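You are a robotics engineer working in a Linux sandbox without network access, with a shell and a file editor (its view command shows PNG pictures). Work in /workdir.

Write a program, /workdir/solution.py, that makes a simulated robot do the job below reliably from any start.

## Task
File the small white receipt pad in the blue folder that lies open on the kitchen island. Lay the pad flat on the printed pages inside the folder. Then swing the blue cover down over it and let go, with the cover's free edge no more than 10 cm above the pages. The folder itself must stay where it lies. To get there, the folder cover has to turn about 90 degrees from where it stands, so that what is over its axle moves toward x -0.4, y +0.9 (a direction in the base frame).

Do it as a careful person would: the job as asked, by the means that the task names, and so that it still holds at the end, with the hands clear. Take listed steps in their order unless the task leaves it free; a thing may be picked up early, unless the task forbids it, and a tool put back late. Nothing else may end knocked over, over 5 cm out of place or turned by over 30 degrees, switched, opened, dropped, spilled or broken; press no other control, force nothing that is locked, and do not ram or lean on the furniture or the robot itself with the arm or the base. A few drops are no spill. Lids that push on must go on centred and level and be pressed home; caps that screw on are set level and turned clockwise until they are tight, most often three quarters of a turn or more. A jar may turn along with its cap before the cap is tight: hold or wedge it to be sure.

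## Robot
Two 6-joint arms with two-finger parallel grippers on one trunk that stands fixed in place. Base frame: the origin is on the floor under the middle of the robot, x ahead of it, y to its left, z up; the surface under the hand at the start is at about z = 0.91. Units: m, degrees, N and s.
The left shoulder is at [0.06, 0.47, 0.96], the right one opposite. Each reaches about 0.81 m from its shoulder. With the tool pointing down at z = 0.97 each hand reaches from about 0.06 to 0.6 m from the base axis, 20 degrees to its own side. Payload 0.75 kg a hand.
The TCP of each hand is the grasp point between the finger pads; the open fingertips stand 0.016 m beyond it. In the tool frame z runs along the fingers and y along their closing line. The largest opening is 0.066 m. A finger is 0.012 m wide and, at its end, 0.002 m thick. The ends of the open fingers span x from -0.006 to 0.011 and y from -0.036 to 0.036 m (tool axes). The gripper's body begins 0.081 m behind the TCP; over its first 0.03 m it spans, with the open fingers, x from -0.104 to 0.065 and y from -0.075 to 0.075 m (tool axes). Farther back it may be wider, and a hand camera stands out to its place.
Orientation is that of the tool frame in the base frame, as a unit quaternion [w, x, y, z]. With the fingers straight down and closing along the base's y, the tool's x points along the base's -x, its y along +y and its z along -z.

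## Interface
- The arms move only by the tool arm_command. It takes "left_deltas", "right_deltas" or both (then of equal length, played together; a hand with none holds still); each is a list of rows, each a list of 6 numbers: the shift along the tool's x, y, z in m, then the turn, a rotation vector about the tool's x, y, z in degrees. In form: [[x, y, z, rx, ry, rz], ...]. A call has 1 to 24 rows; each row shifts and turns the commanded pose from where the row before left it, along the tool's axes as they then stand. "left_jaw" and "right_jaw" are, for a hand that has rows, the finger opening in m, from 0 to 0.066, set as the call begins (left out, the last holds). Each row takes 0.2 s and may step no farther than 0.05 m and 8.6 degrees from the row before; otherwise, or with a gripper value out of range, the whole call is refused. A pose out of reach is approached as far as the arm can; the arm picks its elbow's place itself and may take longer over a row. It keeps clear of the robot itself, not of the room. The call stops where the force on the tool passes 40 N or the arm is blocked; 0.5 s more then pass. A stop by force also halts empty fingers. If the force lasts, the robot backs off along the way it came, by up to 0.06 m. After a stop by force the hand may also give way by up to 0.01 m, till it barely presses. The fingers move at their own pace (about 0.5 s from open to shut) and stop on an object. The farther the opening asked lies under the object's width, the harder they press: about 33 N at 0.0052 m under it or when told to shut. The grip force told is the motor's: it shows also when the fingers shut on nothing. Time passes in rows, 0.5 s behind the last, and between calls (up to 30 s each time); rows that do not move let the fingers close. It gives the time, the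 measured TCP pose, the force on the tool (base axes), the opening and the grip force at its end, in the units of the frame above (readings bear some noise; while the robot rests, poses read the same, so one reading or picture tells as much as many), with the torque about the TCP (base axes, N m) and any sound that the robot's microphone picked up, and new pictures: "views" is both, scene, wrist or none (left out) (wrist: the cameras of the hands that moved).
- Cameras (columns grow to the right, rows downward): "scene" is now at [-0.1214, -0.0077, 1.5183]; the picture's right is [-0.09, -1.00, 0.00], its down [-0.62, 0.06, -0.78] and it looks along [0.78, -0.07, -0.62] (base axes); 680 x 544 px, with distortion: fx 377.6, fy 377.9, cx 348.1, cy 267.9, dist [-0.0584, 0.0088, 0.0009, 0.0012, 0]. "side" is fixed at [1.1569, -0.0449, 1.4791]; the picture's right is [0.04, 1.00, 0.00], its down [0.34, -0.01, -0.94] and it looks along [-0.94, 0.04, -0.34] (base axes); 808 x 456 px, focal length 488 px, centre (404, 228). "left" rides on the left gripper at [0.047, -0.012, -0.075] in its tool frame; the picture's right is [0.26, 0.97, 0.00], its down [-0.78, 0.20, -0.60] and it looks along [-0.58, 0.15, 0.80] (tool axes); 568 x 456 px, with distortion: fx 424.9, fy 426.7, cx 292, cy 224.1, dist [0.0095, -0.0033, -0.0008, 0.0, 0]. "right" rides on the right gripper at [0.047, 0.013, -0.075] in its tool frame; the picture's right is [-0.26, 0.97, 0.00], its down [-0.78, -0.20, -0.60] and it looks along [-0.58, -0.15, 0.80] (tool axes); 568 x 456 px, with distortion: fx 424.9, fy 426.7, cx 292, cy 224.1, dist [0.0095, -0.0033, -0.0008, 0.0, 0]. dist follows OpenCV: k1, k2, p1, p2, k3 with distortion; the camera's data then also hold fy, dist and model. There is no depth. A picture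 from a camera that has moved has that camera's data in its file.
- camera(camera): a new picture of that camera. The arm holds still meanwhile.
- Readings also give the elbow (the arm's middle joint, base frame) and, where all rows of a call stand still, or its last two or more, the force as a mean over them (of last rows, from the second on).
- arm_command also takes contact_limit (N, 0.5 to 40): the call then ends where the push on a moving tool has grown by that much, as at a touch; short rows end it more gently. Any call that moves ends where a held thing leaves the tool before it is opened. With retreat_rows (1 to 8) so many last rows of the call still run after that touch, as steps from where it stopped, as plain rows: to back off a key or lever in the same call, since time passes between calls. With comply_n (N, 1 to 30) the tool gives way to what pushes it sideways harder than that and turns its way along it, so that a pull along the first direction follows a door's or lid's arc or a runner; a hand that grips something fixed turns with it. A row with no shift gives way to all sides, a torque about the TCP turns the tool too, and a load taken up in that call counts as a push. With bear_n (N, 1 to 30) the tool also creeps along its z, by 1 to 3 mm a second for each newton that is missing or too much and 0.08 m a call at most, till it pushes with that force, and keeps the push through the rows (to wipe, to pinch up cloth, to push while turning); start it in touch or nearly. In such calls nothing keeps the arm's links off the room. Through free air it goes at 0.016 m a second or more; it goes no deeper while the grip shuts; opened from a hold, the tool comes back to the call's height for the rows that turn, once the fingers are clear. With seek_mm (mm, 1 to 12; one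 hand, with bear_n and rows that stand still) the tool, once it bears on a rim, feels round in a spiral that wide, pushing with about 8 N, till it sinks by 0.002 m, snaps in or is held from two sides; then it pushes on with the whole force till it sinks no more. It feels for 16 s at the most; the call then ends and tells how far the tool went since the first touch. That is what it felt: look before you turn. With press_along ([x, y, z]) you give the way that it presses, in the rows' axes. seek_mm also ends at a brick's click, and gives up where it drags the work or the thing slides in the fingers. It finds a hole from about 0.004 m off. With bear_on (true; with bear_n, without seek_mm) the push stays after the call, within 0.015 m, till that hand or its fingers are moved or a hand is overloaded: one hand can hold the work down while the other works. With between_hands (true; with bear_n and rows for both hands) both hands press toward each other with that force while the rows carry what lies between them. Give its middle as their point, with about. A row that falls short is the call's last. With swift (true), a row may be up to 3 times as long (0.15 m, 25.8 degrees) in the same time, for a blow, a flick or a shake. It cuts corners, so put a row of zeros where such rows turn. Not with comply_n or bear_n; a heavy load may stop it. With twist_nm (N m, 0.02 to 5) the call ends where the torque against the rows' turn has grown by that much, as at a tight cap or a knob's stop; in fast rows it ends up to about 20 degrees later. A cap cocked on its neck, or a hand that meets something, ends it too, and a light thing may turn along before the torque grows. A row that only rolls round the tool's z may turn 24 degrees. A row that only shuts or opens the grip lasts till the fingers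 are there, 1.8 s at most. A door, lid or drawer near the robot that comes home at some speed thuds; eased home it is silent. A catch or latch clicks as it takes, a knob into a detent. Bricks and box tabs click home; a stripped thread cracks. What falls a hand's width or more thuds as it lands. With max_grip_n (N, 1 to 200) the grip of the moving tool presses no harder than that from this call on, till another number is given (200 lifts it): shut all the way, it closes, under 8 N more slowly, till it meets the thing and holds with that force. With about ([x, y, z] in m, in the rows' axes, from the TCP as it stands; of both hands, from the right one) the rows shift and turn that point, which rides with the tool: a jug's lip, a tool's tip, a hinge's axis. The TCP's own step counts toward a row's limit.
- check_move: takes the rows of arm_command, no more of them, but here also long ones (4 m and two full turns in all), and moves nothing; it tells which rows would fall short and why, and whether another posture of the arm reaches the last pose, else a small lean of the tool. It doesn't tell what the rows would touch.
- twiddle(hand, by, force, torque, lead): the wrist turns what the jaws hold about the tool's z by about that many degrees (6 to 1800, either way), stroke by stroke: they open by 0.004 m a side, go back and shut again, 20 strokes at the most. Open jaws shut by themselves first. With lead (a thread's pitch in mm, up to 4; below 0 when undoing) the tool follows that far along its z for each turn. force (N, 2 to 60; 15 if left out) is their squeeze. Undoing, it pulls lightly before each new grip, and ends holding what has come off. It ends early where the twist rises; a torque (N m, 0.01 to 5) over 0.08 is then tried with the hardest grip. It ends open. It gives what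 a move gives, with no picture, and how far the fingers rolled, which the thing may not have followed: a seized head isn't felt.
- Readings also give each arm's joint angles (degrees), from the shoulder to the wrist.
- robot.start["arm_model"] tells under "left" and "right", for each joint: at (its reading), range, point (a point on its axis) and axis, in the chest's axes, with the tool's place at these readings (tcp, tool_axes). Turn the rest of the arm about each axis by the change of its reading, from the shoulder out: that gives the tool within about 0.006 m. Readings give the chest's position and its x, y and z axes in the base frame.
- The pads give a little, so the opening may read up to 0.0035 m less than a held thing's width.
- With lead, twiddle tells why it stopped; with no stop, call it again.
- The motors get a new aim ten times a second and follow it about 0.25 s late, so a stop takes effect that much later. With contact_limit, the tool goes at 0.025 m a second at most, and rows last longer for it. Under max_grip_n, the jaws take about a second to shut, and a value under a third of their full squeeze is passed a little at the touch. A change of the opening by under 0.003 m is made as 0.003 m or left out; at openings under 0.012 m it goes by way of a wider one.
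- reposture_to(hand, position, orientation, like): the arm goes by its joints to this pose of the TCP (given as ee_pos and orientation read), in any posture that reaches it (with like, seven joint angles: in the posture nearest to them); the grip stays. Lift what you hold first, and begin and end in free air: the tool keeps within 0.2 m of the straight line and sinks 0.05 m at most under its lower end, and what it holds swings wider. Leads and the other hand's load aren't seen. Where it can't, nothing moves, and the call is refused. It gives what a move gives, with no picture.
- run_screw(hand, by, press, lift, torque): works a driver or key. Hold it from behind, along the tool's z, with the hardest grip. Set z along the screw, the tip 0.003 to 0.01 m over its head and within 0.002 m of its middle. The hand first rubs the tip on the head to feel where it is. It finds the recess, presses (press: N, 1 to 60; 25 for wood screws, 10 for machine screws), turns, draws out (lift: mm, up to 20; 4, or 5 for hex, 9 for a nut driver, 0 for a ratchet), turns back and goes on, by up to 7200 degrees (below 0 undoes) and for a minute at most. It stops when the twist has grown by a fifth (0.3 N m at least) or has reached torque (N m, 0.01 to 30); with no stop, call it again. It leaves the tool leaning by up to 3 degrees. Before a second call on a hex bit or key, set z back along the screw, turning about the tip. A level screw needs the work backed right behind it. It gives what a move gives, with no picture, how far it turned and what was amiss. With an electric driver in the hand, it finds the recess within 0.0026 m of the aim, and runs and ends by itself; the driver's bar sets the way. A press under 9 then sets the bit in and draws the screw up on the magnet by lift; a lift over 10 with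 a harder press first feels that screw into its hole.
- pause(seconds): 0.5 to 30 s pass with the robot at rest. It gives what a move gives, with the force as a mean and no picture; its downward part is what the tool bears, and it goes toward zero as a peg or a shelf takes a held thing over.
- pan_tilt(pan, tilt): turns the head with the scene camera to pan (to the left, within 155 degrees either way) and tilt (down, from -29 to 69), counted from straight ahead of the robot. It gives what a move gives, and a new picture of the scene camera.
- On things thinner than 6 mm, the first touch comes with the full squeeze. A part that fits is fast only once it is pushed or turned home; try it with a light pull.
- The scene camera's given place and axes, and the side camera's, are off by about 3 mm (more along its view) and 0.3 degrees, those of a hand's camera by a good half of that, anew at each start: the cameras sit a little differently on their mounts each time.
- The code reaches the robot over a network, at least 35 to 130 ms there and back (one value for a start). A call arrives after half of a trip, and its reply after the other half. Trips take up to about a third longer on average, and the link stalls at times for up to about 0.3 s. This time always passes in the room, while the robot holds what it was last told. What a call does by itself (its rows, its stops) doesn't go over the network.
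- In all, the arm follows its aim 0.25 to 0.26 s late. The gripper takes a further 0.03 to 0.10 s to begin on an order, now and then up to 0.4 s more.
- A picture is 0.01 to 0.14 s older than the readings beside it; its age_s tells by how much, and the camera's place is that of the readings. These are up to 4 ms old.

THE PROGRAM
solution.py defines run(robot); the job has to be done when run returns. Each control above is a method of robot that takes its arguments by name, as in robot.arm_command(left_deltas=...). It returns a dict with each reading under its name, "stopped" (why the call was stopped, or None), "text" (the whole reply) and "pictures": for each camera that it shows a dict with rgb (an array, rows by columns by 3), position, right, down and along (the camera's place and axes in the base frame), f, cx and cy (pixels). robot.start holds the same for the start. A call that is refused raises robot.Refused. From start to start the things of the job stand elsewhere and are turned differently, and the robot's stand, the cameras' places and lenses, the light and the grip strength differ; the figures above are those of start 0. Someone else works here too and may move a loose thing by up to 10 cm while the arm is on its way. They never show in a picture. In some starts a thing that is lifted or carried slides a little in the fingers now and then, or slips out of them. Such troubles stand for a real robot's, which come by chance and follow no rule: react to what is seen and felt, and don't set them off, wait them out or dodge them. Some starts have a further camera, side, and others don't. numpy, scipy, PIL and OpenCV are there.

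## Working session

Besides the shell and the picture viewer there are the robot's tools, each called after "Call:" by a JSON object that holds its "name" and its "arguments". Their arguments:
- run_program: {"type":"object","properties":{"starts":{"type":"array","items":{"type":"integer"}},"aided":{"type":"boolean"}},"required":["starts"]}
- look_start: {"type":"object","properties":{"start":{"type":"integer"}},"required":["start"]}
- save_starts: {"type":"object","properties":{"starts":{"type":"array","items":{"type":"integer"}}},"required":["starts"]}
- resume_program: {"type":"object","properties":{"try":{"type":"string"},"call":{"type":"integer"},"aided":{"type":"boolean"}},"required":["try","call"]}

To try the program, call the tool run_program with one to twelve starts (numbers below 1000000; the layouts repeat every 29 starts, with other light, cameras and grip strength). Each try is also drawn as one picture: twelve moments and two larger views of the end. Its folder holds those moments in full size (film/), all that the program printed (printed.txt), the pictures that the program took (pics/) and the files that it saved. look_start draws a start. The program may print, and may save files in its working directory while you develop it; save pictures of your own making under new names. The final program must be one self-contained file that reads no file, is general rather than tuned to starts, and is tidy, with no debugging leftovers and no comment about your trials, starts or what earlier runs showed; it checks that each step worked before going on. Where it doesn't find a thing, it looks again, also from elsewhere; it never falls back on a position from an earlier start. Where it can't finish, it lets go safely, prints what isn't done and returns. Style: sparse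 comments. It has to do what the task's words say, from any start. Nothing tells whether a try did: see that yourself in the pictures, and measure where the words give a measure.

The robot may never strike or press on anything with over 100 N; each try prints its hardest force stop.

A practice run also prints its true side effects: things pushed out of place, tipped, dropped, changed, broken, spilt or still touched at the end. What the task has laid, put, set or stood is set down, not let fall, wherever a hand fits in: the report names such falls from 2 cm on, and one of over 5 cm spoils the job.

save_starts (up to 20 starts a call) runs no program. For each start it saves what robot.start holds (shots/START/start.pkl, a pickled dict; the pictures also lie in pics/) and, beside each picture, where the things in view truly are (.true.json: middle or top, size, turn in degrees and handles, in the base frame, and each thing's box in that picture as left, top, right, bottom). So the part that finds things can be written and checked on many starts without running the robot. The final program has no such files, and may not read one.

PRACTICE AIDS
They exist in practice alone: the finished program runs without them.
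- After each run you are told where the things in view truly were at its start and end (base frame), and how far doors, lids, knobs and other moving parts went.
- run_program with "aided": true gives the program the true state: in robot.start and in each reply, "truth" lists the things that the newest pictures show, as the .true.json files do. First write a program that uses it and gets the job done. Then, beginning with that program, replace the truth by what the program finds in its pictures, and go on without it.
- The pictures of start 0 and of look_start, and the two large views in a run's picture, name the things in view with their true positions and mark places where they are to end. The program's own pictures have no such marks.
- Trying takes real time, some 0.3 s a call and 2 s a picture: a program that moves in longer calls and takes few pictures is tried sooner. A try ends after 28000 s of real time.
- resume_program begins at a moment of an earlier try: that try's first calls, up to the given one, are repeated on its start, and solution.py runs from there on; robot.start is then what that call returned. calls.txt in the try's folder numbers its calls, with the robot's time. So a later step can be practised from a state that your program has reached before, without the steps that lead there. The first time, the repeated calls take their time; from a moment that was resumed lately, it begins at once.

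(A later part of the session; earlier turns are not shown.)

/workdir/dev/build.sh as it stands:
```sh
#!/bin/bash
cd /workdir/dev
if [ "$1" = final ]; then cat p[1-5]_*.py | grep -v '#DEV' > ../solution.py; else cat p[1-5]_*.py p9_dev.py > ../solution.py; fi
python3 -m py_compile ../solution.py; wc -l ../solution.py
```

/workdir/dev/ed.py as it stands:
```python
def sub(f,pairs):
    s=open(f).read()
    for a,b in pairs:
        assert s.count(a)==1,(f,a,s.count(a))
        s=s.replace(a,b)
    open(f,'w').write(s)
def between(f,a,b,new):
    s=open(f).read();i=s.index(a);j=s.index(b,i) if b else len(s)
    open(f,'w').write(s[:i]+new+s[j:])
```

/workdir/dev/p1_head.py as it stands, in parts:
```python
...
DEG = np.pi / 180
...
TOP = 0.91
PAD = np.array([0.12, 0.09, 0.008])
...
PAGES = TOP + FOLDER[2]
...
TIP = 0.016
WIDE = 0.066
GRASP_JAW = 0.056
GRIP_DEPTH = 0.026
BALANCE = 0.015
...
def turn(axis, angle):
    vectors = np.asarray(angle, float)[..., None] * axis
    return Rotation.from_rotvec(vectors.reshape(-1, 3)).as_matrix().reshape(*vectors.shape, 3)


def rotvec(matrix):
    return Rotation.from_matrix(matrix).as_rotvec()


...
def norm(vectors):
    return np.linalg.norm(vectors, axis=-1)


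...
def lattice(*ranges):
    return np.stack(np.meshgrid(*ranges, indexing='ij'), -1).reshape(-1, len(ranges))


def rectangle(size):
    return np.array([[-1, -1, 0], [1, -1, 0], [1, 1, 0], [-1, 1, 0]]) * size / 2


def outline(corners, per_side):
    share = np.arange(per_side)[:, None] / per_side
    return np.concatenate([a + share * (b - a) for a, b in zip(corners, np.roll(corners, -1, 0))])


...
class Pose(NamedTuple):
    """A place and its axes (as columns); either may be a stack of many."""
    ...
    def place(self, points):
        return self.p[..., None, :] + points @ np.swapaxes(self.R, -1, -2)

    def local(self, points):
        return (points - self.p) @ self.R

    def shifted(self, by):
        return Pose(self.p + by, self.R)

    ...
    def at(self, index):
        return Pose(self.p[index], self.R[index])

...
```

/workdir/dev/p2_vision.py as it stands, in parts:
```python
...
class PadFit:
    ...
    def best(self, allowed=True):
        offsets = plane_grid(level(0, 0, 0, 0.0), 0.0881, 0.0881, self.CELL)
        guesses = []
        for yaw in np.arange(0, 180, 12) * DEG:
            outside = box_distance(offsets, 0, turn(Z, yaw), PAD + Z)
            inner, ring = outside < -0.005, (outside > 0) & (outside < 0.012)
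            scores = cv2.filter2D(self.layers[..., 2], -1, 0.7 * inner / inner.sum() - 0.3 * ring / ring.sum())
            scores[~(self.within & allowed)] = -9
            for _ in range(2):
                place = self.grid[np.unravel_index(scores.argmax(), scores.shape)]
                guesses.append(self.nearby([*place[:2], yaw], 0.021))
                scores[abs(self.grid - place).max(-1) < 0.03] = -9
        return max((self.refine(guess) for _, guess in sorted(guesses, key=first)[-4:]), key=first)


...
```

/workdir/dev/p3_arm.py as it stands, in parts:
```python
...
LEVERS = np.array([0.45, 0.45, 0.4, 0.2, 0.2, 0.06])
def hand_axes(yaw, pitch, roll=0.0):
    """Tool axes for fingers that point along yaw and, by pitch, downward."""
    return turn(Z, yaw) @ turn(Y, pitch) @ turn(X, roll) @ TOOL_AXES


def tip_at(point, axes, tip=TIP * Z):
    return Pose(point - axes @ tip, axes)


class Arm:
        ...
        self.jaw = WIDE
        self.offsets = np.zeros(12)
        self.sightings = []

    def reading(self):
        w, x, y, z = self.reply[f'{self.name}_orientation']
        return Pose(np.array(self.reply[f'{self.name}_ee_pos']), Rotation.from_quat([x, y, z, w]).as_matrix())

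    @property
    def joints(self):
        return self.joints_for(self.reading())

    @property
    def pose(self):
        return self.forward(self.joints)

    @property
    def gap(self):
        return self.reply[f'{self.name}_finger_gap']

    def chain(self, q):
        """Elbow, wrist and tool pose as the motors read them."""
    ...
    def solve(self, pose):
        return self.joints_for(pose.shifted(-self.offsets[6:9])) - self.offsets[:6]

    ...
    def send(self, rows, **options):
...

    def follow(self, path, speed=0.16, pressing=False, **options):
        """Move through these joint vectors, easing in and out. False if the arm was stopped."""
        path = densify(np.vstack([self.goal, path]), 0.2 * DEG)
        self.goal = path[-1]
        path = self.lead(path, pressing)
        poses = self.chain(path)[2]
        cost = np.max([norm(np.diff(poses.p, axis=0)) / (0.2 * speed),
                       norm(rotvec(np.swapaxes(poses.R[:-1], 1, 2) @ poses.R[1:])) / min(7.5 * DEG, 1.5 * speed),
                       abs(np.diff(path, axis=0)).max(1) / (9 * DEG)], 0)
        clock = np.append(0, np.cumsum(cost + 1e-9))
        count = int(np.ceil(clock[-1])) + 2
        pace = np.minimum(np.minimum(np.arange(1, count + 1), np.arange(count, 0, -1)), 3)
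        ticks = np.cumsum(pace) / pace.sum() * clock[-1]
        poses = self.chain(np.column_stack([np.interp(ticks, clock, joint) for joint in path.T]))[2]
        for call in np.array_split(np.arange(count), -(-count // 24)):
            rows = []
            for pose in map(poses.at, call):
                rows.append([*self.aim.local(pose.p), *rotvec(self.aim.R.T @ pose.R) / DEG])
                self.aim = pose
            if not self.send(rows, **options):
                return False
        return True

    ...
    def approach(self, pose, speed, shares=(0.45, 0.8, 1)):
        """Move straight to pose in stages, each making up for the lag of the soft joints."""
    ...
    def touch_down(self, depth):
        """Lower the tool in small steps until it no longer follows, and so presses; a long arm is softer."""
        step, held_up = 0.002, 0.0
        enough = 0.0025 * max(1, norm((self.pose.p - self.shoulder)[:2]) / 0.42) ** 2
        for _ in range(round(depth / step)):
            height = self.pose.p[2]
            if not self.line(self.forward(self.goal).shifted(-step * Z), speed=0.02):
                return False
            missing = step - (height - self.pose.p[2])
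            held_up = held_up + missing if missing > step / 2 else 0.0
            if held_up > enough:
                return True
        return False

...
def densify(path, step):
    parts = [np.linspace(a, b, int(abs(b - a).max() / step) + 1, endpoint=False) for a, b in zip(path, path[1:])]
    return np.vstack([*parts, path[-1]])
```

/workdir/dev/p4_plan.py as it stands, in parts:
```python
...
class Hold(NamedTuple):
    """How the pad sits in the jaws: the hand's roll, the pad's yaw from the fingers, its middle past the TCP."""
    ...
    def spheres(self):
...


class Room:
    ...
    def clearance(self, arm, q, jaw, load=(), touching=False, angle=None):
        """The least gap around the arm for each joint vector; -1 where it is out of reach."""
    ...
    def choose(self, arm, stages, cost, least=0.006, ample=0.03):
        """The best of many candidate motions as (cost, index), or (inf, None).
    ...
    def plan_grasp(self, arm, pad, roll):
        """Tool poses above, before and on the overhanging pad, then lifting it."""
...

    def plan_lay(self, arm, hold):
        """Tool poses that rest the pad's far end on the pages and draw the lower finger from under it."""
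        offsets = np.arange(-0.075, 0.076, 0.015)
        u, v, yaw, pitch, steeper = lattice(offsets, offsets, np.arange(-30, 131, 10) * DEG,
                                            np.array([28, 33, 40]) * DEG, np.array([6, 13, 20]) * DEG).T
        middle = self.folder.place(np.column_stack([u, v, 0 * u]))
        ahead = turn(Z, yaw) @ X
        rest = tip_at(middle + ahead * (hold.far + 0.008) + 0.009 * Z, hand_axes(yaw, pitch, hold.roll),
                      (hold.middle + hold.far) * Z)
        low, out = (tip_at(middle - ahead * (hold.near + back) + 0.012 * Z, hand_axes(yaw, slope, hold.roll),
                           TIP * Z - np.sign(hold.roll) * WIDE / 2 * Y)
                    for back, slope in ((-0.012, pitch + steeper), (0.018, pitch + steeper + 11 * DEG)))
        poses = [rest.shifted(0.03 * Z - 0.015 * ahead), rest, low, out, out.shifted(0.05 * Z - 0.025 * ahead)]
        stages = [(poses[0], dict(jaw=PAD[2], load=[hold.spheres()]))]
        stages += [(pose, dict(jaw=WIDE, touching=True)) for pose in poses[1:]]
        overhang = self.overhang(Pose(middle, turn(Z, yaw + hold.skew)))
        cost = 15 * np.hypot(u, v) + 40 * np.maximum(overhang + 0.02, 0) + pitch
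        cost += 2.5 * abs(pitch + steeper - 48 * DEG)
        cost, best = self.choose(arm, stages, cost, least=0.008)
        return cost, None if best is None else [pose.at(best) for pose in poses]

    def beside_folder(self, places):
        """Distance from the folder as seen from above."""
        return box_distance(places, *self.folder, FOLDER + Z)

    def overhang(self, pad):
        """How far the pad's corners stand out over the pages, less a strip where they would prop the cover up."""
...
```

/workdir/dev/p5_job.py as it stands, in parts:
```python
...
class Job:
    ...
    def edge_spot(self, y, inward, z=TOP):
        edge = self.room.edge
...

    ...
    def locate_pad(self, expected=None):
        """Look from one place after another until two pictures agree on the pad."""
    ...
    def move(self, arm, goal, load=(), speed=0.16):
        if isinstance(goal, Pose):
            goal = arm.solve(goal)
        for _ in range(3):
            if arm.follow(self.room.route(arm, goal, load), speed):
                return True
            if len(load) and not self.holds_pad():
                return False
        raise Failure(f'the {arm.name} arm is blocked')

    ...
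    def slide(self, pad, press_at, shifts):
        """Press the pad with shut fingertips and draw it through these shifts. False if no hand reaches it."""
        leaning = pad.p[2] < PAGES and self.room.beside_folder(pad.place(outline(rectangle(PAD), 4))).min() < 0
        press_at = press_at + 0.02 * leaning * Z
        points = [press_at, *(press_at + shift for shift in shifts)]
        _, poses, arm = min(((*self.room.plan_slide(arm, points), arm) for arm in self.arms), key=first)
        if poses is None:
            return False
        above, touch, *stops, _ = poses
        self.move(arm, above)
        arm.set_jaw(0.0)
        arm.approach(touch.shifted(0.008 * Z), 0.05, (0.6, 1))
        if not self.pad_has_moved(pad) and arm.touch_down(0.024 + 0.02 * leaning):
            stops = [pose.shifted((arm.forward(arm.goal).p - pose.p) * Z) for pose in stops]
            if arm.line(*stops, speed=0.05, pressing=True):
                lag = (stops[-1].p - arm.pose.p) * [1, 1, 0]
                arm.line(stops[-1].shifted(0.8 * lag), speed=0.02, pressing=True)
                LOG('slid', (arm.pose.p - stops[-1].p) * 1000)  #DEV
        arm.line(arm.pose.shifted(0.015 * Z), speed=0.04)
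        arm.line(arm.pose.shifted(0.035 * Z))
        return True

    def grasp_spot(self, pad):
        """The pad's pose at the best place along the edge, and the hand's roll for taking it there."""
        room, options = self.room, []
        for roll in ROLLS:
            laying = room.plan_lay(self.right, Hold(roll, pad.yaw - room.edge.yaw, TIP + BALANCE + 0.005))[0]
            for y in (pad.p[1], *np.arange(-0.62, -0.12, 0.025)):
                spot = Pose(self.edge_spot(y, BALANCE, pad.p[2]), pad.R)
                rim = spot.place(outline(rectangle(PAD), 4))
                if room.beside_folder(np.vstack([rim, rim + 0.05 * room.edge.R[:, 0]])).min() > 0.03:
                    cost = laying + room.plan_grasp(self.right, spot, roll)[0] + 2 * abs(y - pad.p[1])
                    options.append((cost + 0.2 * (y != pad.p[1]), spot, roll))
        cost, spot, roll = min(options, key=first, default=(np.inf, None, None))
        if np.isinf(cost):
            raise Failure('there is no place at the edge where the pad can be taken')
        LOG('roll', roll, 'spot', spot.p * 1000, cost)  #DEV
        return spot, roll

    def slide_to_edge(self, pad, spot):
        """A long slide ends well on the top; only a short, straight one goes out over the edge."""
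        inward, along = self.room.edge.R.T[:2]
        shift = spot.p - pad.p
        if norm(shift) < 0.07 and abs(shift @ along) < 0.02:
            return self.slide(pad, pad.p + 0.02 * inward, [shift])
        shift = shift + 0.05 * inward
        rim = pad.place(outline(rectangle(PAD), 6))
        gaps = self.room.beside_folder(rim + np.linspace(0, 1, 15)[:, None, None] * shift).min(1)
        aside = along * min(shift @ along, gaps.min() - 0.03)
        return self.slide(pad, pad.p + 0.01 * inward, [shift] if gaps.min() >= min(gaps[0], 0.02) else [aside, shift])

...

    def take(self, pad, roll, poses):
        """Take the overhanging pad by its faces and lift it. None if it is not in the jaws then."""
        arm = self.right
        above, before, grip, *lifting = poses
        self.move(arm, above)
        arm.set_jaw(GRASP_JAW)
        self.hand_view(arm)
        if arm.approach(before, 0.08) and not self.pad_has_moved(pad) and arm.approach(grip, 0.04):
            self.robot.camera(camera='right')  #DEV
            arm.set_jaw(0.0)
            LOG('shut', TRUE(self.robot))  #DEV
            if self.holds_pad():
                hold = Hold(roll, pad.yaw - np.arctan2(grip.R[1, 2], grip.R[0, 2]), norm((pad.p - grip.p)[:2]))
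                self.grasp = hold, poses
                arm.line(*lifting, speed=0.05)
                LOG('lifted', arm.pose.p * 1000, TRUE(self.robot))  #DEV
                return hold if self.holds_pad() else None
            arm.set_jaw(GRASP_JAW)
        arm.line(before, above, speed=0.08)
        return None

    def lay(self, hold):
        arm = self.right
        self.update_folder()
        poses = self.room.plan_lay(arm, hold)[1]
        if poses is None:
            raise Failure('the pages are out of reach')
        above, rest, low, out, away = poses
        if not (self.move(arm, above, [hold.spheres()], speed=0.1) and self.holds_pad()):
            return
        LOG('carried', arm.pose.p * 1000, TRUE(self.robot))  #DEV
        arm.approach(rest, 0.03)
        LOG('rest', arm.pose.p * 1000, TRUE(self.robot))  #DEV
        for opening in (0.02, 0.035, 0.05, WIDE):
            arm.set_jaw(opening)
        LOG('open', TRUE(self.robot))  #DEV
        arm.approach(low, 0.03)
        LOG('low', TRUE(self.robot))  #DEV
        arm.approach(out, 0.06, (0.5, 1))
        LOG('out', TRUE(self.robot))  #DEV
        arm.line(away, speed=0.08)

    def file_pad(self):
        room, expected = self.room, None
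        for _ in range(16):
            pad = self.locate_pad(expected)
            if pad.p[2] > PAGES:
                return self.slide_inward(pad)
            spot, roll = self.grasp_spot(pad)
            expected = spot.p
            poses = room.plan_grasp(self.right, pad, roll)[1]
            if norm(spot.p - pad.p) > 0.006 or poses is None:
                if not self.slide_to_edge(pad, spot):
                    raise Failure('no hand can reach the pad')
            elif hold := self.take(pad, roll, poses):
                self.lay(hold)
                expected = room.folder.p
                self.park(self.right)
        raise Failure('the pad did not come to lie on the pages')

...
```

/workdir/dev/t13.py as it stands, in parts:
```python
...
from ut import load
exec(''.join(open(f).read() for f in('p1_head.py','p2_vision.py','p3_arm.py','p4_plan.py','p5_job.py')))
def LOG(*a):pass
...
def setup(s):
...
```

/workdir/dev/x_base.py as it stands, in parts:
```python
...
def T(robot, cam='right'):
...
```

Call:
{"name": "resume_program", "arguments": {"try": "015_start36", "call": 72, "aided": true}}

```text
start 36: the program ran to its end; ended at 126 s after 12 calls; force stops 0; side effects: none; picture: runs/025_start36/film.png
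truly, at the start (base frame, m): receipt pad middle [0.549, -0.232, 0.914], turned -126.0 degrees; blue folder middle [0.589, 0.176, 0.923], turned 2.0 degrees; folder cover middle [0.405, 0.17, 1.092], turned to 100.0 degrees (shut 0.0, open 170.0)
truly, at the end (base frame, m): receipt pad middle [0.577, 0.107, 0.94], turned -63.0 degrees; blue folder middle [0.589, 0.176, 0.923], turned 2.0 degrees; folder cover middle [0.405, 0.17, 1.092], turned to 100.0 degrees (shut 0.0, open 170.0); island pill drawer middle [0.668, -0.142, 0.771], slid to 0.0 (shut 0.0, open 0.368); dose cup middle [0.81, 0.08, 0.93], turned -90.0 degrees; tablet saucer middle [0.82, -0.065, 0.915], turned -90.0 degrees; tablet middle [0.82, -0.091, 0.917], turned -90.0 degrees; tablet middle [0.835, -0.044, 0.917], turned -90.0 degrees; Sunday lid middle [0.811, 0.152, 0.934], turned to -0.0 degrees (shut 0.0, open 125.0); tablet middle [0.845, -0.073, 0.917], turned -90.0 degrees; Saturday lid middle [0.811, 0.178, 0.934], turned to -0.0 degrees (shut 0.0, open 125.0); Friday lid middle [0.811, 0.204, 0.934], turned to -0.0 degrees (shut 0.0, open 125.0); Thursday lid middle [0.811, 0.23, 0.934], turned to -0.0 degrees (shut 0.0, open 125.0); weekly pill box middle [0.812, 0.23, 0.921], turned -90.0 degrees; Wednesday lid middle [0.811, 0.256, 0.934], turned to -0.0 degrees (shut 0.0, open 125.0); Tuesday lid middle [0.811, 0.282, 0.934], turned to -0.0 degrees (shut 0.0, open 125.0)
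truly, parts that move: folder cover turns from 0 (shut) to 170 (open) degrees: 100 at the start, 100 to 100 on the way, 100 at the end; Sunday lid turns from 0 (shut) to 125 (open) degrees: -0 at the start, -0 to -0 on the way, -0 at the end; Saturday lid turns from 0 (shut) to 125 (open) degrees: -0 at the start, -0 to -0 on the way, -0 at the end; Friday lid turns from 0 (shut) to 125 (open) degrees: -0 at the start, -0 to -0 on the way, -0 at the end; island pill drawer slides from 0 (shut) to 368 (open) mm: 0 at the start, 0 to 0 on the way, 0 at the end; Thursday lid turns from 0 (shut) to 125 (open) degrees: -0 at the start, -0 to -0 on the way, -0 at the end; Wednesday lid turns from 0 (shut) to 125 (open) degrees: -0 at the start, -0 to -0 on the way, -0 at the end; Tuesday lid turns from 0 (shut) to 125 (open) degrees: -0 at the start, -0 to -0 on the way, -0 at the end
pitch 34.12456763355391 s 1.0 ([0.569, 0.106, 0.949], -66.0, 7, [0.936, 0.962])
tip [545.1  48.2 954.5] None ([0.575, 0.109, 0.952], -65.0, 11, [0.936, 0.967])
hand [565.3  22.8 969.9] pitch 34 None pad ([0.577, 0.107, 0.94], -63.0, 0, [0.936, 0.944])
hand [560.3  14.  971.5] pitch 34 None pad ([0.577, 0.107, 0.94], -63.0, 0, [0.936, 0.944])
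hand [556.6   4.8 972.5] pitch 34 None pad ([0.577, 0.107, 0.94], -63.0, 0, [0.936, 0.944])
hand [551.4  -4.3 972.5] pitch 34 None pad ([0.577, 0.107, 0.94], -63.0, 0, [0.936, 0.944])
```

```bash
cd /workdir && sed -i 's/float(sgn \* 5)\]\] \* 14/float(-sgn * 5)]] * 9/' solution.py && tail -5 solution.py | head -3
```

```text
    for k in range(1):
        a.reply = robot.arm_command(right_deltas=[[0, 0, 0, 0, 0, float(-sgn * 5)]] * 9, about=low)
        p = a.reading(); print('tip', p.place(np.array([low]))[0] * 1000, a.reply['stopped'], T(robot))
```

Call:
{"name": "resume_program", "arguments": {"try": "015_start36", "call": 72, "aided": true}}

```text
start 36: the program ran to its end; ended at 125 s after 12 calls; force stops 0; side effects: receipt pad is still touched; receipt pad doesn't lie flat; picture: runs/026_start36/film.png
truly, at the start (base frame, m): receipt pad middle [0.549, -0.232, 0.914], turned -126.0 degrees; blue folder middle [0.589, 0.176, 0.923], turned 2.0 degrees; folder cover middle [0.405, 0.17, 1.092], turned to 100.0 degrees (shut 0.0, open 170.0)
truly, at the end (base frame, m): receipt pad middle [0.55, 0.076, 0.95], turned -70.0 degrees; blue folder middle [0.589, 0.176, 0.923], turned 2.0 degrees; folder cover middle [0.405, 0.17, 1.092], turned to 100.0 degrees (shut 0.0, open 170.0); dose cup middle [0.81, 0.08, 0.93], turned -90.0 degrees; island pill drawer middle [0.668, -0.142, 0.771], slid to 0.0 (shut 0.0, open 0.368); Sunday lid middle [0.811, 0.152, 0.934], turned to -0.0 degrees (shut 0.0, open 125.0); tablet saucer middle [0.82, -0.065, 0.915], turned -90.0 degrees; Saturday lid middle [0.811, 0.178, 0.934], turned to -0.0 degrees (shut 0.0, open 125.0); tablet middle [0.82, -0.091, 0.917], turned -90.0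 degrees; tablet middle [0.835, -0.044, 0.917], turned -90.0 degrees; Friday lid middle [0.811, 0.204, 0.934], turned to -0.0 degrees (shut 0.0, open 125.0); tablet middle [0.845, -0.073, 0.917], turned -90.0 degrees; Thursday lid middle [0.811, 0.23, 0.934], turned to -0.0 degrees (shut 0.0, open 125.0); weekly pill box middle [0.812, 0.23, 0.921], turned -90.0 degrees; Wednesday lid middle [0.811, 0.256, 0.934], turned to -0.0 degrees (shut 0.0, open 125.0); Tuesday lid middle [0.811, 0.282, 0.934], turned to -0.0 degrees (shut 0.0, open 125.0)
truly, parts that move: folder cover turns from 0 (shut) to 170 (open) degrees: 100 at the start, 100 to 100 on the way, 100 at the end; Sunday lid turns from 0 (shut) to 125 (open) degrees: -0 at the start, -0 to -0 on the way, -0 at the end; Saturday lid turns from 0 (shut) to 125 (open) degrees: -0 at the start, -0 to -0 on the way, -0 at the end; Friday lid turns from 0 (shut) to 125 (open) degrees: -0 at the start, -0 to -0 on the way, -0 at the end; island pill drawer slides from 0 (shut) to 368 (open) mm: 0 at the start, 0 to 0 on the way, 0 at the end; Thursday lid turns from 0 (shut) to 125 (open) degrees: -0 at the start, -0 to -0 on the way, -0 at the end; Wednesday lid turns from 0 (shut) to 125 (open) degrees: -0 at the start, -0 to -0 on the way, -0 at the end; Tuesday lid turns from 0 (shut) to 125 (open) degrees: -0 at the start, -0 to -0 on the way, -0 at the end
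pitch 34.12456763355391 s 1.0 ([0.569, 0.106, 0.949], -66.0, 7, [0.936, 0.962])
tip [547.3  46.5 955.6] None ([0.569, 0.108, 0.949], -66.0, 11, [0.936, 0.962])
hand [522.7  55.4 982.5] pitch 34 None pad ([0.563, 0.101, 0.949], -68.0, 12, [0.936, 0.963])
hand [517.6  47.1 983.3] pitch 34 None pad ([0.559, 0.092, 0.95], -69.0, 13, [0.936, 0.963])
hand [512.9  38.3 983.7] pitch 34 None pad ([0.554, 0.084, 0.95], -69.0, 13, [0.936, 0.964])
hand [508.   30.  983.5] pitch 34 None pad ([0.55, 0.076, 0.95], -70.0, 13, [0.936, 0.964])
```

```bash
cd /workdir/dev && sed -i 's/^GRIP_DEPTH = 0.026/GRIP_DEPTH = 0.034/' p1_head.py && python3 - <<'EOF'
from ed import *
between('p4_plan.py','    def plan_lay','    def beside_folder','''    def plan_lay(self, arm, hold):
        """Tool poses that rest the pad's far end on the pages and draw the lower finger from under it.

        The finger turns on edge first, since the pad would cling to its rubber face.
        """
        offsets = np.arange(-0.075, 0.076, 0.015)
        u, v, yaw, pitch, steeper, twist = lattice(offsets, offsets, *(np.array(angles) * DEG for angles in (
            range(-30, 131, 10), [28, 33, 40], [6, 13, 20], [-78, 78]))).T
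        middle = self.folder.place(np.column_stack([u, v, 0 * u]))
        ahead = turn(Z, yaw) @ X
        rest = tip_at(middle + ahead * (hold.far + 0.005) + 0.009 * Z, hand_axes(yaw, pitch, hold.roll),
                      (hold.middle + hold.far) * Z)
        poses = [rest.shifted(0.03 * Z - 0.015 * ahead), rest]
        for back, height, share in ((-0.02, 0.016, 0.5), (-0.014, 0.014, 1), (0.018, 0.014, 1), (0.04, 0.06, 1)):
            poses.append(tip_at(middle - ahead * (hold.near + back) + height * Z,
                                hand_axes(yaw, pitch + steeper, hold.roll + share * twist),
                                TIP * Z - np.sign(hold.roll) * WIDE / 2 * Y))
        stages = [(poses[0], dict(jaw=PAD[2], load=[hold.spheres()]))]
        stages += [(pose, dict(jaw=WIDE, touching=True)) for pose in poses[1:]]
        overhang = self.overhang(Pose(middle, turn(Z, yaw + hold.skew)))
        cost = 15 * np.hypot(u, v) + 40 * np.maximum(overhang + 0.02, 0) + pitch
        cost += 2.5 * abs(pitch + steeper - 50 * DEG)
        cost, best = self.choose(arm, stages, cost, least=0.008)
        return cost, None if best is None else [pose.at(best) for pose in poses]

''')
sub('p5_job.py',[("above, rest, low, out, away = poses","above, rest, turning, low, out, away = poses"),
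("        arm.approach(low, 0.03)\n","        arm.approach(turning, 0.04, (0.5, 1))\n        arm.approach(low, 0.04, (0.5, 1))\n"),
("arm.approach(out, 0.06, (0.5, 1))","arm.approach(out, 0.04, (0.5, 1))")])
EOF
cat > t17.py <<'EOF'
from t13 import *
for s in range(29):
    j,pad=setup(s);room=j.room;arm=j.right;t=time.time()
    spot,roll=j.grasp_spot(pad)
    P=room.plan_grasp(arm,spot,roll)[1];g=P[2];h=Hold(roll,pad.yaw-np.arctan2(g.R[1,2],g.R[0,2]),norm((spot.p-g.p)[:2]))
    arm.goal=arm.solve(P[-1]);c,Q=room.plan_lay(arm,h)
    a=Q[1].R[:,2];yaw=np.arctan2(a[1],a[0]);ah=turn(Z,yaw)@X
    m=Q[1].p+a*(h.middle+h.far)-ah*(h.far+.005);tw=rotvec(Q[2].R.T@Q[3].R)[2]*2/DEG
    gaps=[room.clearance(arm,arm.solve(q)[None],WIDE,touching=True)[0]*1000 for q in Q[1:]]
    print(s,'roll %d cost %.1f yaw %.0f pitch %.0f/%.0f twist %.0f'%(np.sign(roll),c,yaw/DEG,np.arcsin(-a[2])/DEG,np.arcsin(-Q[3].R[2,2])/DEG,tw),'uv',(room.folder.local(m)[:2]*1000).round(),'over %.0f'%(1000*room.overhang(Pose(m,turn(Z,yaw+h.skew)))),np.round(gaps),'%.0fs'%(time.time()-t),flush=True)
EOF
python3 t17.py
```

```text
0 roll -1 cost 1.0 yaw 20 pitch 28/48 twist 78 uv [0. 0.] over -36 [28. 32. 32. 32. 82.] 10s
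1 roll -1 cost 1.2 yaw 20 pitch 33/46 twist -78 uv [0. 0.] over -25 [29. 30. 31. 31. 65.] 6s
2 roll -1 cost 1.0 yaw 30 pitch 28/48 twist 78 uv [-0.  0.] over -48 [28. 32. 32. 32. 81.] 10s
3 roll -1 cost 1.1 yaw 20 pitch 28/48 twist 78 uv [-0.  0.] over -27 [23. 32. 32. 32. 79.] 12s
4 roll -1 cost 1.2 yaw 30 pitch 28/48 twist 78 uv [0. 0.] over -41 [22. 32. 32. 32. 81.] 7s
5 roll -1 cost 1.0 yaw 10 pitch 28/48 twist 78 uv [0. 0.] over -46 [30. 32. 32. 32. 81.] 13s
6 roll -1 cost 1.1 yaw 20 pitch 28/48 twist 78 uv [0. 0.] over -25 [26. 32. 32. 32. 78.] 9s
7 roll 1 cost 5.0 yaw 60 pitch 28/34 twist 78 uv [-30. -45.] over 2 [19. 25. 16. 16. 61.] 1s
8 roll -1 cost 1.2 yaw 30 pitch 33/46 twist 78 uv [0. 0.] over -38 [34. 30. 31. 31. 77.] 8s
9 roll -1 cost 1.1 yaw 30 pitch 33/53 twist 78 uv [0. 0.] over -41 [32. 34. 35. 35. 81.] 11s
10 roll -1 cost 1.4 yaw 0 pitch 28/48 twist 78 uv [ 0. -0.] over -47 [26. 30. 32. 32. 49.] 5s
11 roll -1 cost 1.1 yaw 10 pitch 28/48 twist 78 uv [-0.  0.] over -47 [24. 32. 32. 32. 81.] 10s
12 roll -1 cost 1.4 yaw 10 pitch 28/48 twist -78 uv [0. 0.] over -25 [34. 24. 32. 32. 74.] 4s
13 roll -1 cost 1.1 yaw 30 pitch 28/48 twist 78 uv [0. 0.] over -25 [25. 32. 32. 32. 78.] 10s
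14 roll -1 cost 2.0 yaw 50 pitch 33/39 twist -78 uv [0. 0.] over -25 [22. 26. 27. 27. 34.] 3s
15 roll -1 cost 1.0 yaw 20 pitch 28/48 twist 78 uv [-0.  0.] over -43 [30. 32. 32. 32. 82.] 14s
16 roll -1 cost 1.2 yaw 50 pitch 33/46 twist 78 uv [0. 0.] over -37 [32. 30. 31. 31. 77.] 7s
17 roll -1 cost 1.0 yaw 20 pitch 28/48 twist 78 uv [-0.  0.] over -26 [28. 32. 32. 32. 80.] 13s
18 roll -1 cost 1.1 yaw 30 pitch 33/53 twist 78 uv [ 0. -0.] over -49 [32. 34. 35. 35. 81.] 10s
19 roll -1 cost 1.6 yaw 40 pitch 28/48 twist 78 uv [ 15. -15.] over -20 [22. 32. 32. 32. 79.] 4s
20 roll -1 cost 1.0 yaw 30 pitch 28/48 twist 78 uv [0. 0.] over -28 [34. 32. 32. 32. 79.] 9s
21 roll -1 cost 1.0 yaw 0 pitch 28/48 twist 78 uv [0. 0.] over -50 [27. 32. 32. 32. 80.] 12s
22 roll -1 cost 1.1 yaw 30 pitch 28/48 twist 78 uv [0. 0.] over -43 [31. 32. 32. 32. 78.] 7s
23 roll -1 cost 3.4 yaw 20 pitch 28/41 twist -78 uv [-0. 30.] over -6 [14. 12. 28. 28. 33.] 3s
24 roll 1 cost 1.5 yaw 80 pitch 28/48 twist -78 uv [-0. -0.] over -25 [21. 32. 32. 31. 42.] 5s
25 roll -1 cost 1.0 yaw 20 pitch 28/48 twist 78 uv [ 0. -0.] over -38 [27. 32. 32. 32. 78.] 11s
26 roll 1 cost 1.3 yaw 100 pitch 28/48 twist -78 uv [-0.  0.] over -39 [23. 32. 32. 32. 80.] 8s
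27 roll -1 cost 1.3 yaw -10 pitch 28/48 twist 78 uv [-0.  0.] over -42 [23. 31. 32. 32. 62.] 5s
28 roll -1 cost 1.1 yaw 10 pitch 28/48 twist 78 uv [0. 0.] over -48 [23. 32. 32. 32. 52.] 8s
```

```bash
cd /workdir/dev && python3 - <<'EOF'
from ed import *
between('p4_plan.py','        alive, cost, last = np.arange','    def route','''        cost, best = np.array(cost, float), (np.inf, None)
        for alive in np.array_split(np.argsort(cost), len(cost) // 1000 + 1):
            last = None
            for poses, options in stages:
                if not len(alive := alive[cost[alive] < best[0]]):
                    break
                q = arm.solve(poses.at(alive))
                gaps = self.clearance(arm, q, **options)
                swing = abs(q - (arm.joints if last is None else arm.solve(last.at(alive)))).max(1)
                slack = np.minimum(q - arm.limits[:, 0], arm.limits[:, 1] - q).min(1)
                strain = np.clip(1 - slack / 0.3, 0, 1) + np.clip(2 - q[:, 2] / (22 * DEG), 0, 1)
                cost[alive] += 0.15 * swing + (3 * np.clip(1 - gaps / ample, 0, 1) + 0.7 * strain) / len(stages)
                alive, last = alive[(gaps > least) & ((swing < 60 * DEG) | (last is None))], poses
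            best = min([best, *zip(cost[alive], alive)], key=first)
        return best

''')
EOF
python3 t17.py | awk '{print $1,$5,$7,$9,$11,$NF}' | tr '\n' '|'; cd ../runs/018_start23; grep -E ' 1(6[89]|7[0-9])\.[0-9]' calls.txt
```

```text
0 1.0 20 28/48 78 1s|1 1.2 20 33/46 -78 1s|2 1.0 30 28/48 78 1s|3 1.1 20 28/48 78 1s|4 1.2 30 28/48 78 1s|5 1.0 10 28/48 78 1s|6 1.1 20 28/48 78 1s|7 5.0 60 28/34 78 1s|8 1.2 30 33/46 78 1s|9 1.1 30 33/53 78 1s|10 1.4 0 28/48 78 1s|11 1.1 10 28/48 78 1s|12 1.4 10 28/48 -78 1s|13 1.1 30 28/48 78 1s|14 2.0 50 33/39 -78 1s|15 1.0 20 28/48 78 1s|16 1.2 50 33/46 78 1s|17 1.0 20 28/48 78 1s|18 1.1 30 33/53 78 1s|19 1.6 40 28/48 78 1s|20 1.0 30 28/48 78 1s|21 1.0 0 28/48 78 1s|22 1.1 30 28/48 78 1s|23 3.4 20 28/41 -78 2s|24 1.5 80 28/48 -78 1s|25 1.0 20 28/48 78 1s|26 1.3 100 28/48 -78 1s|27 1.3 -10 28/48 78 1s|28 1.1 10 28/48 78 1s|106 168.1 s arm_command
107 168.2 s camera
108 169.7 s arm_command
109 172.3 s arm_command
110 174.2 s arm_command
111 179.5 s arm_command
```

```bash
cd /workdir/dev && python3 - <<'EOF'
from ed import *
sub('p3_arm.py',[('''    def follow(self, path, speed=0.16, pressing=False, **options):
        """Move through these joint vectors, easing in and out. False if the arm was stopped."""
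        path = densify(np.vstack([self.goal, path]), 0.2 * DEG)
''','''    def follow(self, path, speed=0.16, pressing=False):
        """Move through these joint vectors. False if the arm was stopped."""
        path = densify(np.vstack([self.goal, path]), DEG)
        for slower in (1, 2, 3):
            if self.play(path, speed / slower, pressing):
                return True
            # At a long reach, the joints' friction alone can read as a force that stops the arm.
            if 'force' not in str(self.reply['stopped']) or self.reach < 0.5:
                break
            path = path[norm((path - self.goal) * LEVERS).argmin():]
        return False

    def play(self, path, speed, pressing):
        """Send the path as rows that ease in and out."""
        path = densify(np.vstack([self.goal, path]), 0.2 * DEG)
'''),("if not self.send(rows, **options):","if not self.send(rows):"),
('''    @property
    def gap(self):''','''    @property
    def reach(self):
        return norm((self.pose.p - self.shoulder)[:2])

    @property
    def gap(self):'''),("norm((self.pose.p - self.shoulder)[:2]) / 0.42","self.reach / 0.42")])
sub('p5_job.py',[('''        leaning = pad.p[2] < PAGES and self.room.beside_folder(pad.place(outline(rectangle(PAD), 4))).min() < 0
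        press_at = press_at + 0.02 * leaning * Z
''',''),("arm.touch_down(0.024 + 0.02 * leaning)","arm.touch_down(press_at[2] - TOP + 0.016)"),
("self.edge_spot(y, BALANCE, pad.p[2])","self.edge_spot(y, BALANCE, TOP + PAD[2])"),
("        for _ in range(3):\n            if arm.follow","        for _ in range(2):\n            if arm.follow"),
('''        room, expected = self.room, None
        for _ in range(16):
            pad = self.locate_pad(expected)
            if pad.p[2] > PAGES:
                return self.slide_inward(pad)
''','''        room, expected, nudges = self.room, None, 0
        for _ in range(20):
            pad = self.locate_pad(expected)
            if room.beside_folder(pad.p) < -0.005:
                if room.overhang(pad) > -0.005 and nudges < 4 and self.slide_inward(pad):
                    nudges += 1
                    continue
                if room.overhang(pad) < 0.02:
                    return pad
''')])
between('p5_job.py','        shift = spot.p - pad.p\n','    def take','''        shift = (spot.p - pad.p) * [1, 1, 0]
        rim = pad.place(outline(rectangle(PAD), 6))
        if self.room.beside_folder(rim).min() < 0:
            low_end = np.append((pad.p - 0.03 * along)[:2], PAGES + PAD[2])
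            return self.slide(pad, low_end, [-0.07 * along])
        if norm(shift) < 0.07 and abs(shift @ along) < 0.02:
            return self.slide(pad, pad.p + 0.02 * inward, [shift])
        shift = shift + 0.05 * inward
        gaps = self.room.beside_folder(rim + np.linspace(0, 1, 15)[:, None, None] * shift).min(1)
        aside = along * min(shift @ along, gaps.min() - 0.03)
        return self.slide(pad, pad.p + 0.01 * inward, [shift] if gaps.min() >= min(gaps[0], 0.02) else [aside, shift])

    def slide_inward(self, pad):
        """Draw a pad that lies on the rim of the pages toward their middle."""
        shifts = np.linspace(0.3, 1, 8)[:, None] * (self.room.folder.p - pad.p) * [1, 1, 0]
        shift = shifts[np.maximum(self.room.overhang(pad.shifted(shifts)), -0.025).argmin()]
        return self.slide(pad, pad.p + 0.03 * shift / norm(shift), [shift])

''')
EOF
./build.sh
cat > sm.sh <<'EOF'
#!/bin/bash
# short summary of logs
for r in "$@"; do echo "== $r"; grep -E '^(edge error|roll|rest|open|low|out|CHANGED|no sight|shut costs|pad )|STOP|ASTRAY' $r/log.txt | cut -c1-${W:-110}; done
EOF
chmod +x sm.sh
```

```text
1231 ../solution.py
```

Call:
{"name": "run_program", "arguments": {"starts": [36,24,11,22,14,26], "aided": true}}

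```text
start 36: the program ran to its end; ended at 220 s after 131 calls; force stops 0; side effects: none; picture: runs/027_start36/film.png
truly, at the start (base frame, m): receipt pad middle [0.549, -0.232, 0.914], turned -126.0 degrees; blue folder middle [0.589, 0.176, 0.923], turned 2.0 degrees; folder cover middle [0.405, 0.17, 1.092], turned to 100.0 degrees (shut 0.0, open 170.0)
truly, at the end (base frame, m): receipt pad middle [0.586, 0.158, 0.94], turned -70.0 degrees; blue folder middle [0.589, 0.176, 0.923], turned 2.0 degrees; folder cover middle [0.587, 0.176, 0.962], turned to 8.7 degrees (shut 0.0, open 170.0)
truly, parts that move: folder cover turns from 0 (shut) to 170 (open) degrees: 100 at the start, 8.7 to 100.1 on the way, 8.7 at the end; island tool top drawer slides from 0 (shut) to 368 (open) mm: 0 at the start, 0 to 0 on the way, 0 at the end; island pill drawer slides from 0 (shut) to 368 (open) mm: 0 at the start, 0 to 0 on the way, 0 at the end; Sunday lid turns from 0 (shut) to 125 (open) degrees: -0 at the start, -0 to -0 on the way, -0 at the end; Saturday lid turns from 0 (shut) to 125 (open) degrees: -0 at the start, -0 to -0 on the way, -0 at the end; Friday lid turns from 0 (shut) to 125 (open) degrees: -0 at the start, -0 to -0 on the way, -0 at the end; Thursday lid turns from 0 (shut) to 125 (open) degrees: -0 at the start, -0 to -0 on the way, -0 at the end; Wednesday lid turns from 0 (shut) to 125 (open) degrees: -0 at the start, -0 to -0 on the way, -0 at the end
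Done: the pad is filed, and the free edge of the cover is 5 cm above the pages.

start 24: the program ran to its end; ended at 206 s after 124 calls; force stops 0; side effects: none; picture: runs/027_start24/film.png
truly, at the start (base frame, m): receipt pad middle [0.525, -0.236, 0.914], turned -25.0 degrees; blue folder middle [0.515, 0.071, 0.923], turned 1.0 degrees; folder cover middle [0.331, 0.068, 1.092], turned to 100.0 degrees (shut 0.0, open 170.0)
truly, at the end (base frame, m): receipt pad middle [0.529, 0.083, 0.94], turned 37.0 degrees; blue folder middle [0.515, 0.071, 0.923], turned 1.0 degrees; folder cover middle [0.514, 0.071, 0.956], turned to 6.3 degrees (shut 0.0, open 170.0)
truly, parts that move: folder cover turns from 0 (shut) to 170 (open) degrees: 100 at the start, 6.3 to 100 on the way, 6.3 at the end; island tool top drawer slides from 0 (shut) to 368 (open) mm: 0 at the start, 0 to 0 on the way, 0 at the end; island pill drawer slides from 0 (shut) to 368 (open) mm: 0 at the start, 0 to 0 on the way, 0 at the end; Sunday lid turns from 0 (shut) to 125 (open) degrees: -0 at the start, -0 to -0 on the way, -0 at the end; Saturday lid turns from 0 (shut) to 125 (open) degrees: -0 at the start, -0 to -0 on the way, -0 at the end; Friday lid turns from 0 (shut) to 125 (open) degrees: -0 at the start, -0 to -0 on the way, -0 at the end; Thursday lid turns from 0 (shut) to 125 (open) degrees: -0 at the start, -0 to -0 on the way, -0 at the end; Wednesday lid turns from 0 (shut) to 125 (open) degrees: -0 at the start, -0 to -0 on the way, -0 at the end
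Done: the pad is filed, and the free edge of the cover is 3 cm above the pages.

start 11: the program ran to its end; ended at 192 s after 120 calls; force stops 0; side effects: none; picture: runs/027_start11/film.png
truly, at the start (base frame, m): receipt pad middle [0.586, -0.263, 0.914], turned -98.0 degrees; blue folder middle [0.521, 0.005, 0.923], turned -92.0 degrees; folder cover middle [0.526, 0.189, 1.092], turned to 100.0 degrees (shut 0.0, open 170.0)
truly, at the end (base frame, m): receipt pad middle [0.534, 0.006, 0.94], turned -87.0 degrees; blue folder middle [0.521, 0.005, 0.923], turned -91.0 degrees; folder cover middle [0.521, 0.006, 0.954], turned to 5.8 degrees (shut 0.0, open 170.0)
truly, parts that move: folder cover turns from 0 (shut) to 170 (open) degrees: 100 at the start, 5.8 to 100 on the way, 5.8 at the end; island pill drawer slides from 0 (shut) to 368 (open) mm: 0 at the start, 0 to 0 on the way, 0 at the end; Sunday lid turns from 0 (shut) to 125 (open) degrees: -0 at the start, -0 to -0 on the way, -0 at the end; Saturday lid turns from 0 (shut) to 125 (open) degrees: -0 at the start, -0 to -0 on the way, -0 at the end; Friday lid turns from 0 (shut) to 125 (open) degrees: -0 at the start, -0 to -0 on the way, -0 at the end; Thursday lid turns from 0 (shut) to 125 (open) degrees: -0 at the start, -0 to -0 on the way, -0 at the end; Wednesday lid turns from 0 (shut) to 125 (open) degrees: -0 at the start, -0 to -0 on the way, -0 at the end; Tuesday lid turns from 0 (shut) to 125 (open) degrees: -0 at the start, -0 to -0 on the way, -0 at the end
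Done: the pad is filed, and the free edge of the cover is 3 cm above the pages.

start 22: the program ran to its end; ended at 198 s after 124 calls; force stops 0; side effects: none; picture: runs/027_start22/film.png
truly, at the start (base frame, m): receipt pad middle [0.565, -0.253, 0.914], turned -119.0 degrees; blue folder middle [0.52, 0.077, 0.923], turned -99.0 degrees; folder cover middle [0.547, 0.259, 1.092], turned to 100.0 degrees (shut 0.0, open 170.0)
truly, at the end (base frame, m): receipt pad middle [0.54, 0.075, 0.94], turned -95.0 degrees; blue folder middle [0.52, 0.077, 0.923], turned -99.0 degrees; folder cover middle [0.52, 0.078, 0.955], turned to 5.9 degrees (shut 0.0, open 170.0)
truly, parts that move: folder cover turns from 0 (shut) to 170 (open) degrees: 100 at the start, 5.9 to 100 on the way, 5.9 at the end; island tool top drawer slides from 0 (shut) to 368 (open) mm: 0 at the start, 0 to 0 on the way, 0 at the end; island pill drawer slides from 0 (shut) to 368 (open) mm: 0 at the start, 0 to 0 on the way, 0 at the end; Sunday lid turns from 0 (shut) to 125 (open) degrees: -0 at the start, -0 to -0 on the way, -0 at the end; Saturday lid turns from 0 (shut) to 125 (open) degrees: -0 at the start, -0 to -0 on the way, -0 at the end; Friday lid turns from 0 (shut) to 125 (open) degrees: -0 at the start, -0 to -0 on the way, -0 at the end; Thursday lid turns from 0 (shut) to 125 (open) degrees: -0 at the start, -0 to -0 on the way, -0 at the end; Wednesday lid turns from 0 (shut) to 125 (open) degrees: -0 at the start, -0 to -0 on the way, -0 at the end
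Done: the pad is filed, and the free edge of the cover is 3 cm above the pages.

start 14: the program ran to its end; ended at 192 s after 115 calls; force stops 0; side effects: none; picture: runs/027_start14/film.png
truly, at the start (base frame, m): receipt pad middle [0.387, -0.265, 0.914], turned 2.0 degrees; blue folder middle [0.383, 0.183, 0.923], turned 105.0 degrees; folder cover middle [0.43, 0.005, 1.092], turned to 100.0 degrees (shut 0.0, open 170.0); chestnut middle [0.618, -0.375, 0.924], turned -90.0 degrees; Monday lid middle [0.611, 0.306, 0.934], turned to -0.0 degrees (shut 0.0, open 125.0); hickory nut middle [0.617, -0.33, 0.924], turned -90.0 degrees; island preserves drawer middle [0.468, 0.442, 0.771], slid to 0.0 (shut 0.0, open 0.368); island tool top drawer middle [0.468, -0.528, 0.771], slid to 0.0 (shut 0.0, open 0.368); Tuesday lid middle [0.611, 0.28, 0.934], turned to -0.0 degrees (shut 0.0, open 125.0); nut dish middle [0.64, -0.352, 0.922], turned -90.0 degrees; dish cloth middle [0.653, 0.548, 0.913], its own corners [[0.564, 0.641, 0.913], [0.559, 0.464, 0.913], [0.736, 0.457, 0.913], [0.742, 0.634, 0.913]], 100% lying open; walnut middle [0.663, -0.374, 0.929], turned -90.0 degrees; Wednesday lid middle [0.611, 0.254, 0.934], turned to -0.0 degrees (shut 0.0, open 125.0); black walnut middle [0.662, -0.329, 0.931], turned -90.0 degrees
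truly, at the end (base frame, m): receipt pad middle [0.403, 0.193, 0.94], turned 48.0 degrees; blue folder middle [0.383, 0.183, 0.923], turned 105.0 degrees; folder cover middle [0.383, 0.182, 0.957], turned to 6.8 degrees (shut 0.0, open 170.0); chestnut middle [0.618, -0.375, 0.924], turned -90.0 degrees; hickory nut middle [0.617, -0.33, 0.924], turned -90.0 degrees; Monday lid middle [0.611, 0.306, 0.934], turned to -0.0 degrees (shut 0.0, open 125.0); island tool top drawer middle [0.468, -0.528, 0.771], slid to 0.0 (shut 0.0, open 0.368); island preserves drawer middle [0.468, 0.442, 0.771], slid to 0.0 (shut 0.0, open 0.368); Tuesday lid middle [0.611, 0.28, 0.934], turned to -0.0 degrees (shut 0.0, open 125.0); nut dish middle [0.64, -0.352, 0.922], turned -90.0 degrees; walnut middle [0.663, -0.374, 0.929], turned -90.0 degrees; dish cloth middle [0.653, 0.548, 0.913], its own corners [[0.564, 0.641, 0.913], [0.559, 0.464, 0.913], [0.736, 0.457, 0.913], [0.742, 0.634, 0.913]], 100% lying open; Wednesday lid middle [0.611, 0.254, 0.934], turned to -0.0 degrees (shut 0.0, open 125.0); black walnut middle [0.662, -0.329, 0.931], turned -90.0 degrees
truly, parts that move: folder cover turns from 0 (shut) to 170 (open) degrees: 100 at the start, 6.8 to 100 on the way, 6.8 at the end; Monday lid turns from 0 (shut) to 125 (open) degrees: -0 at the start, -0 to -0 on the way, -0 at the end; island preserves drawer slides from 0 (shut) to 368 (open) mm: 0 at the start, 0 to 0 on the way, 0 at the end; island tool top drawer slides from 0 (shut) to 368 (open) mm: 0 at the start, 0 to 0 on the way, 0 at the end; Tuesday lid turns from 0 (shut) to 125 (open) degrees: -0 at the start, -0 to -0 on the way, -0 at the end; Wednesday lid turns from 0 (shut) to 125 (open) degrees: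 -0 at the start, -0 to -0 on the way, -0 at the end; island pill drawer slides from 0 (shut) to 368 (open) mm: 0 at the start, 0 to 0 on the way, 0 at the end; Sunday lid turns from 0 (shut) to 125 (open) degrees: -0 at the start, -0 to -0 on the way, -0 at the end
Done: the pad is filed, and the free edge of the cover is 3 cm above the pages.

start 26: the program ran to its end; ended at 235 s after 137 calls; force stops 0; side effects: none; picture: runs/027_start26/film.png
truly, at the start (base frame, m): receipt pad middle [0.41, -0.235, 0.914], turned -83.0 degrees; blue folder middle [0.396, 0.088, 0.923], turned -1.0 degrees; folder cover middle [0.212, 0.091, 1.092], turned to 100.0 degrees (shut 0.0, open 170.0); chestnut middle [0.618, -0.423, 0.924], turned -90.0 degrees; hickory nut middle [0.617, -0.378, 0.924], turned -90.0 degrees; blood orange half middle [0.62, 0.577, 0.939], turned -90.0 degrees; nut dish middle [0.64, -0.4, 0.922], turned -90.0 degrees; walnut middle [0.663, -0.422, 0.929], turned -90.0 degrees; orange half middle [0.62, 0.663, 0.941], turned -90.0 degrees; dish cloth middle [0.653, 0.398, 0.913], its own corners [[0.564, 0.491, 0.913], [0.559, 0.314, 0.913], [0.736, 0.307, 0.913], [0.742, 0.484, 0.913]], 100% lying open; black walnut middle [0.662, -0.377, 0.931], turned -90.0 degrees; Monday lid middle [0.611, 0.258, 0.934], turned to -0.0 degrees (shut 0.0, open 125.0)
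truly, at the end (base frame, m): receipt pad middle [0.392, 0.106, 0.94], turned 19.0 degrees; blue folder middle [0.396, 0.088, 0.923], turned -1.0 degrees; folder cover middle [0.395, 0.088, 0.958], turned to 7.3 degrees (shut 0.0, open 170.0); chestnut middle [0.618, -0.423, 0.924], turned -90.0 degrees; hickory nut middle [0.617, -0.378, 0.924], turned -90.0 degrees; blood orange half middle [0.62, 0.577, 0.939], turned -90.0 degrees; nut dish middle [0.64, -0.4, 0.922], turned -90.0 degrees; walnut middle [0.663, -0.422, 0.929], turned -90.0 degrees; black walnut middle [0.662, -0.377, 0.931], turned -90.0 degrees; orange half middle [0.62, 0.663, 0.941], turned -90.0 degrees; dish cloth middle [0.653, 0.398, 0.913], its own corners [[0.564, 0.491, 0.913], [0.559, 0.314, 0.913], [0.736, 0.307, 0.913], [0.742, 0.484, 0.913]], 100% lying open; Monday lid middle [0.611, 0.258, 0.934], turned to -0.0 degrees (shut 0.0, open 125.0); Tuesday lid middle [0.611, 0.232, 0.934], turned to -0.0 degrees (shut 0.0, open 125.0)
truly, parts that move: folder cover turns from 0 (shut) to 170 (open) degrees: 100 at the start, 7.3 to 100 on the way, 7.3 at the end; Monday lid turns from 0 (shut) to 125 (open) degrees: -0 at the start, -0 to -0 on the way, -0 at the end; island tool top drawer slides from 0 (shut) to 368 (open) mm: 0 at the start, 0 to 0 on the way, 0 at the end; island pill drawer slides from 0 (shut) to 368 (open) mm: 0 at the start, 0 to 0 on the way, 0 at the end; Sunday lid turns from 0 (shut) to 125 (open) degrees: -0 at the start, -0 to -0 on the way, -0 at the end; Saturday lid turns from 0 (shut) to 125 (open) degrees: -0 at the start, -0 to -0 on the way, -0 at the end; Friday lid turns from 0 (shut) to 125 (open) degrees: -0 at the start, -0 to -0 on the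 way, -0 at the end; Thursday lid turns from 0 (shut) to 125 (open) degrees: -0 at the start, -0 to -0 on the way, -0 at the end
Done: the pad is filed, and the free edge of the cover is 4 cm above the pages.
```

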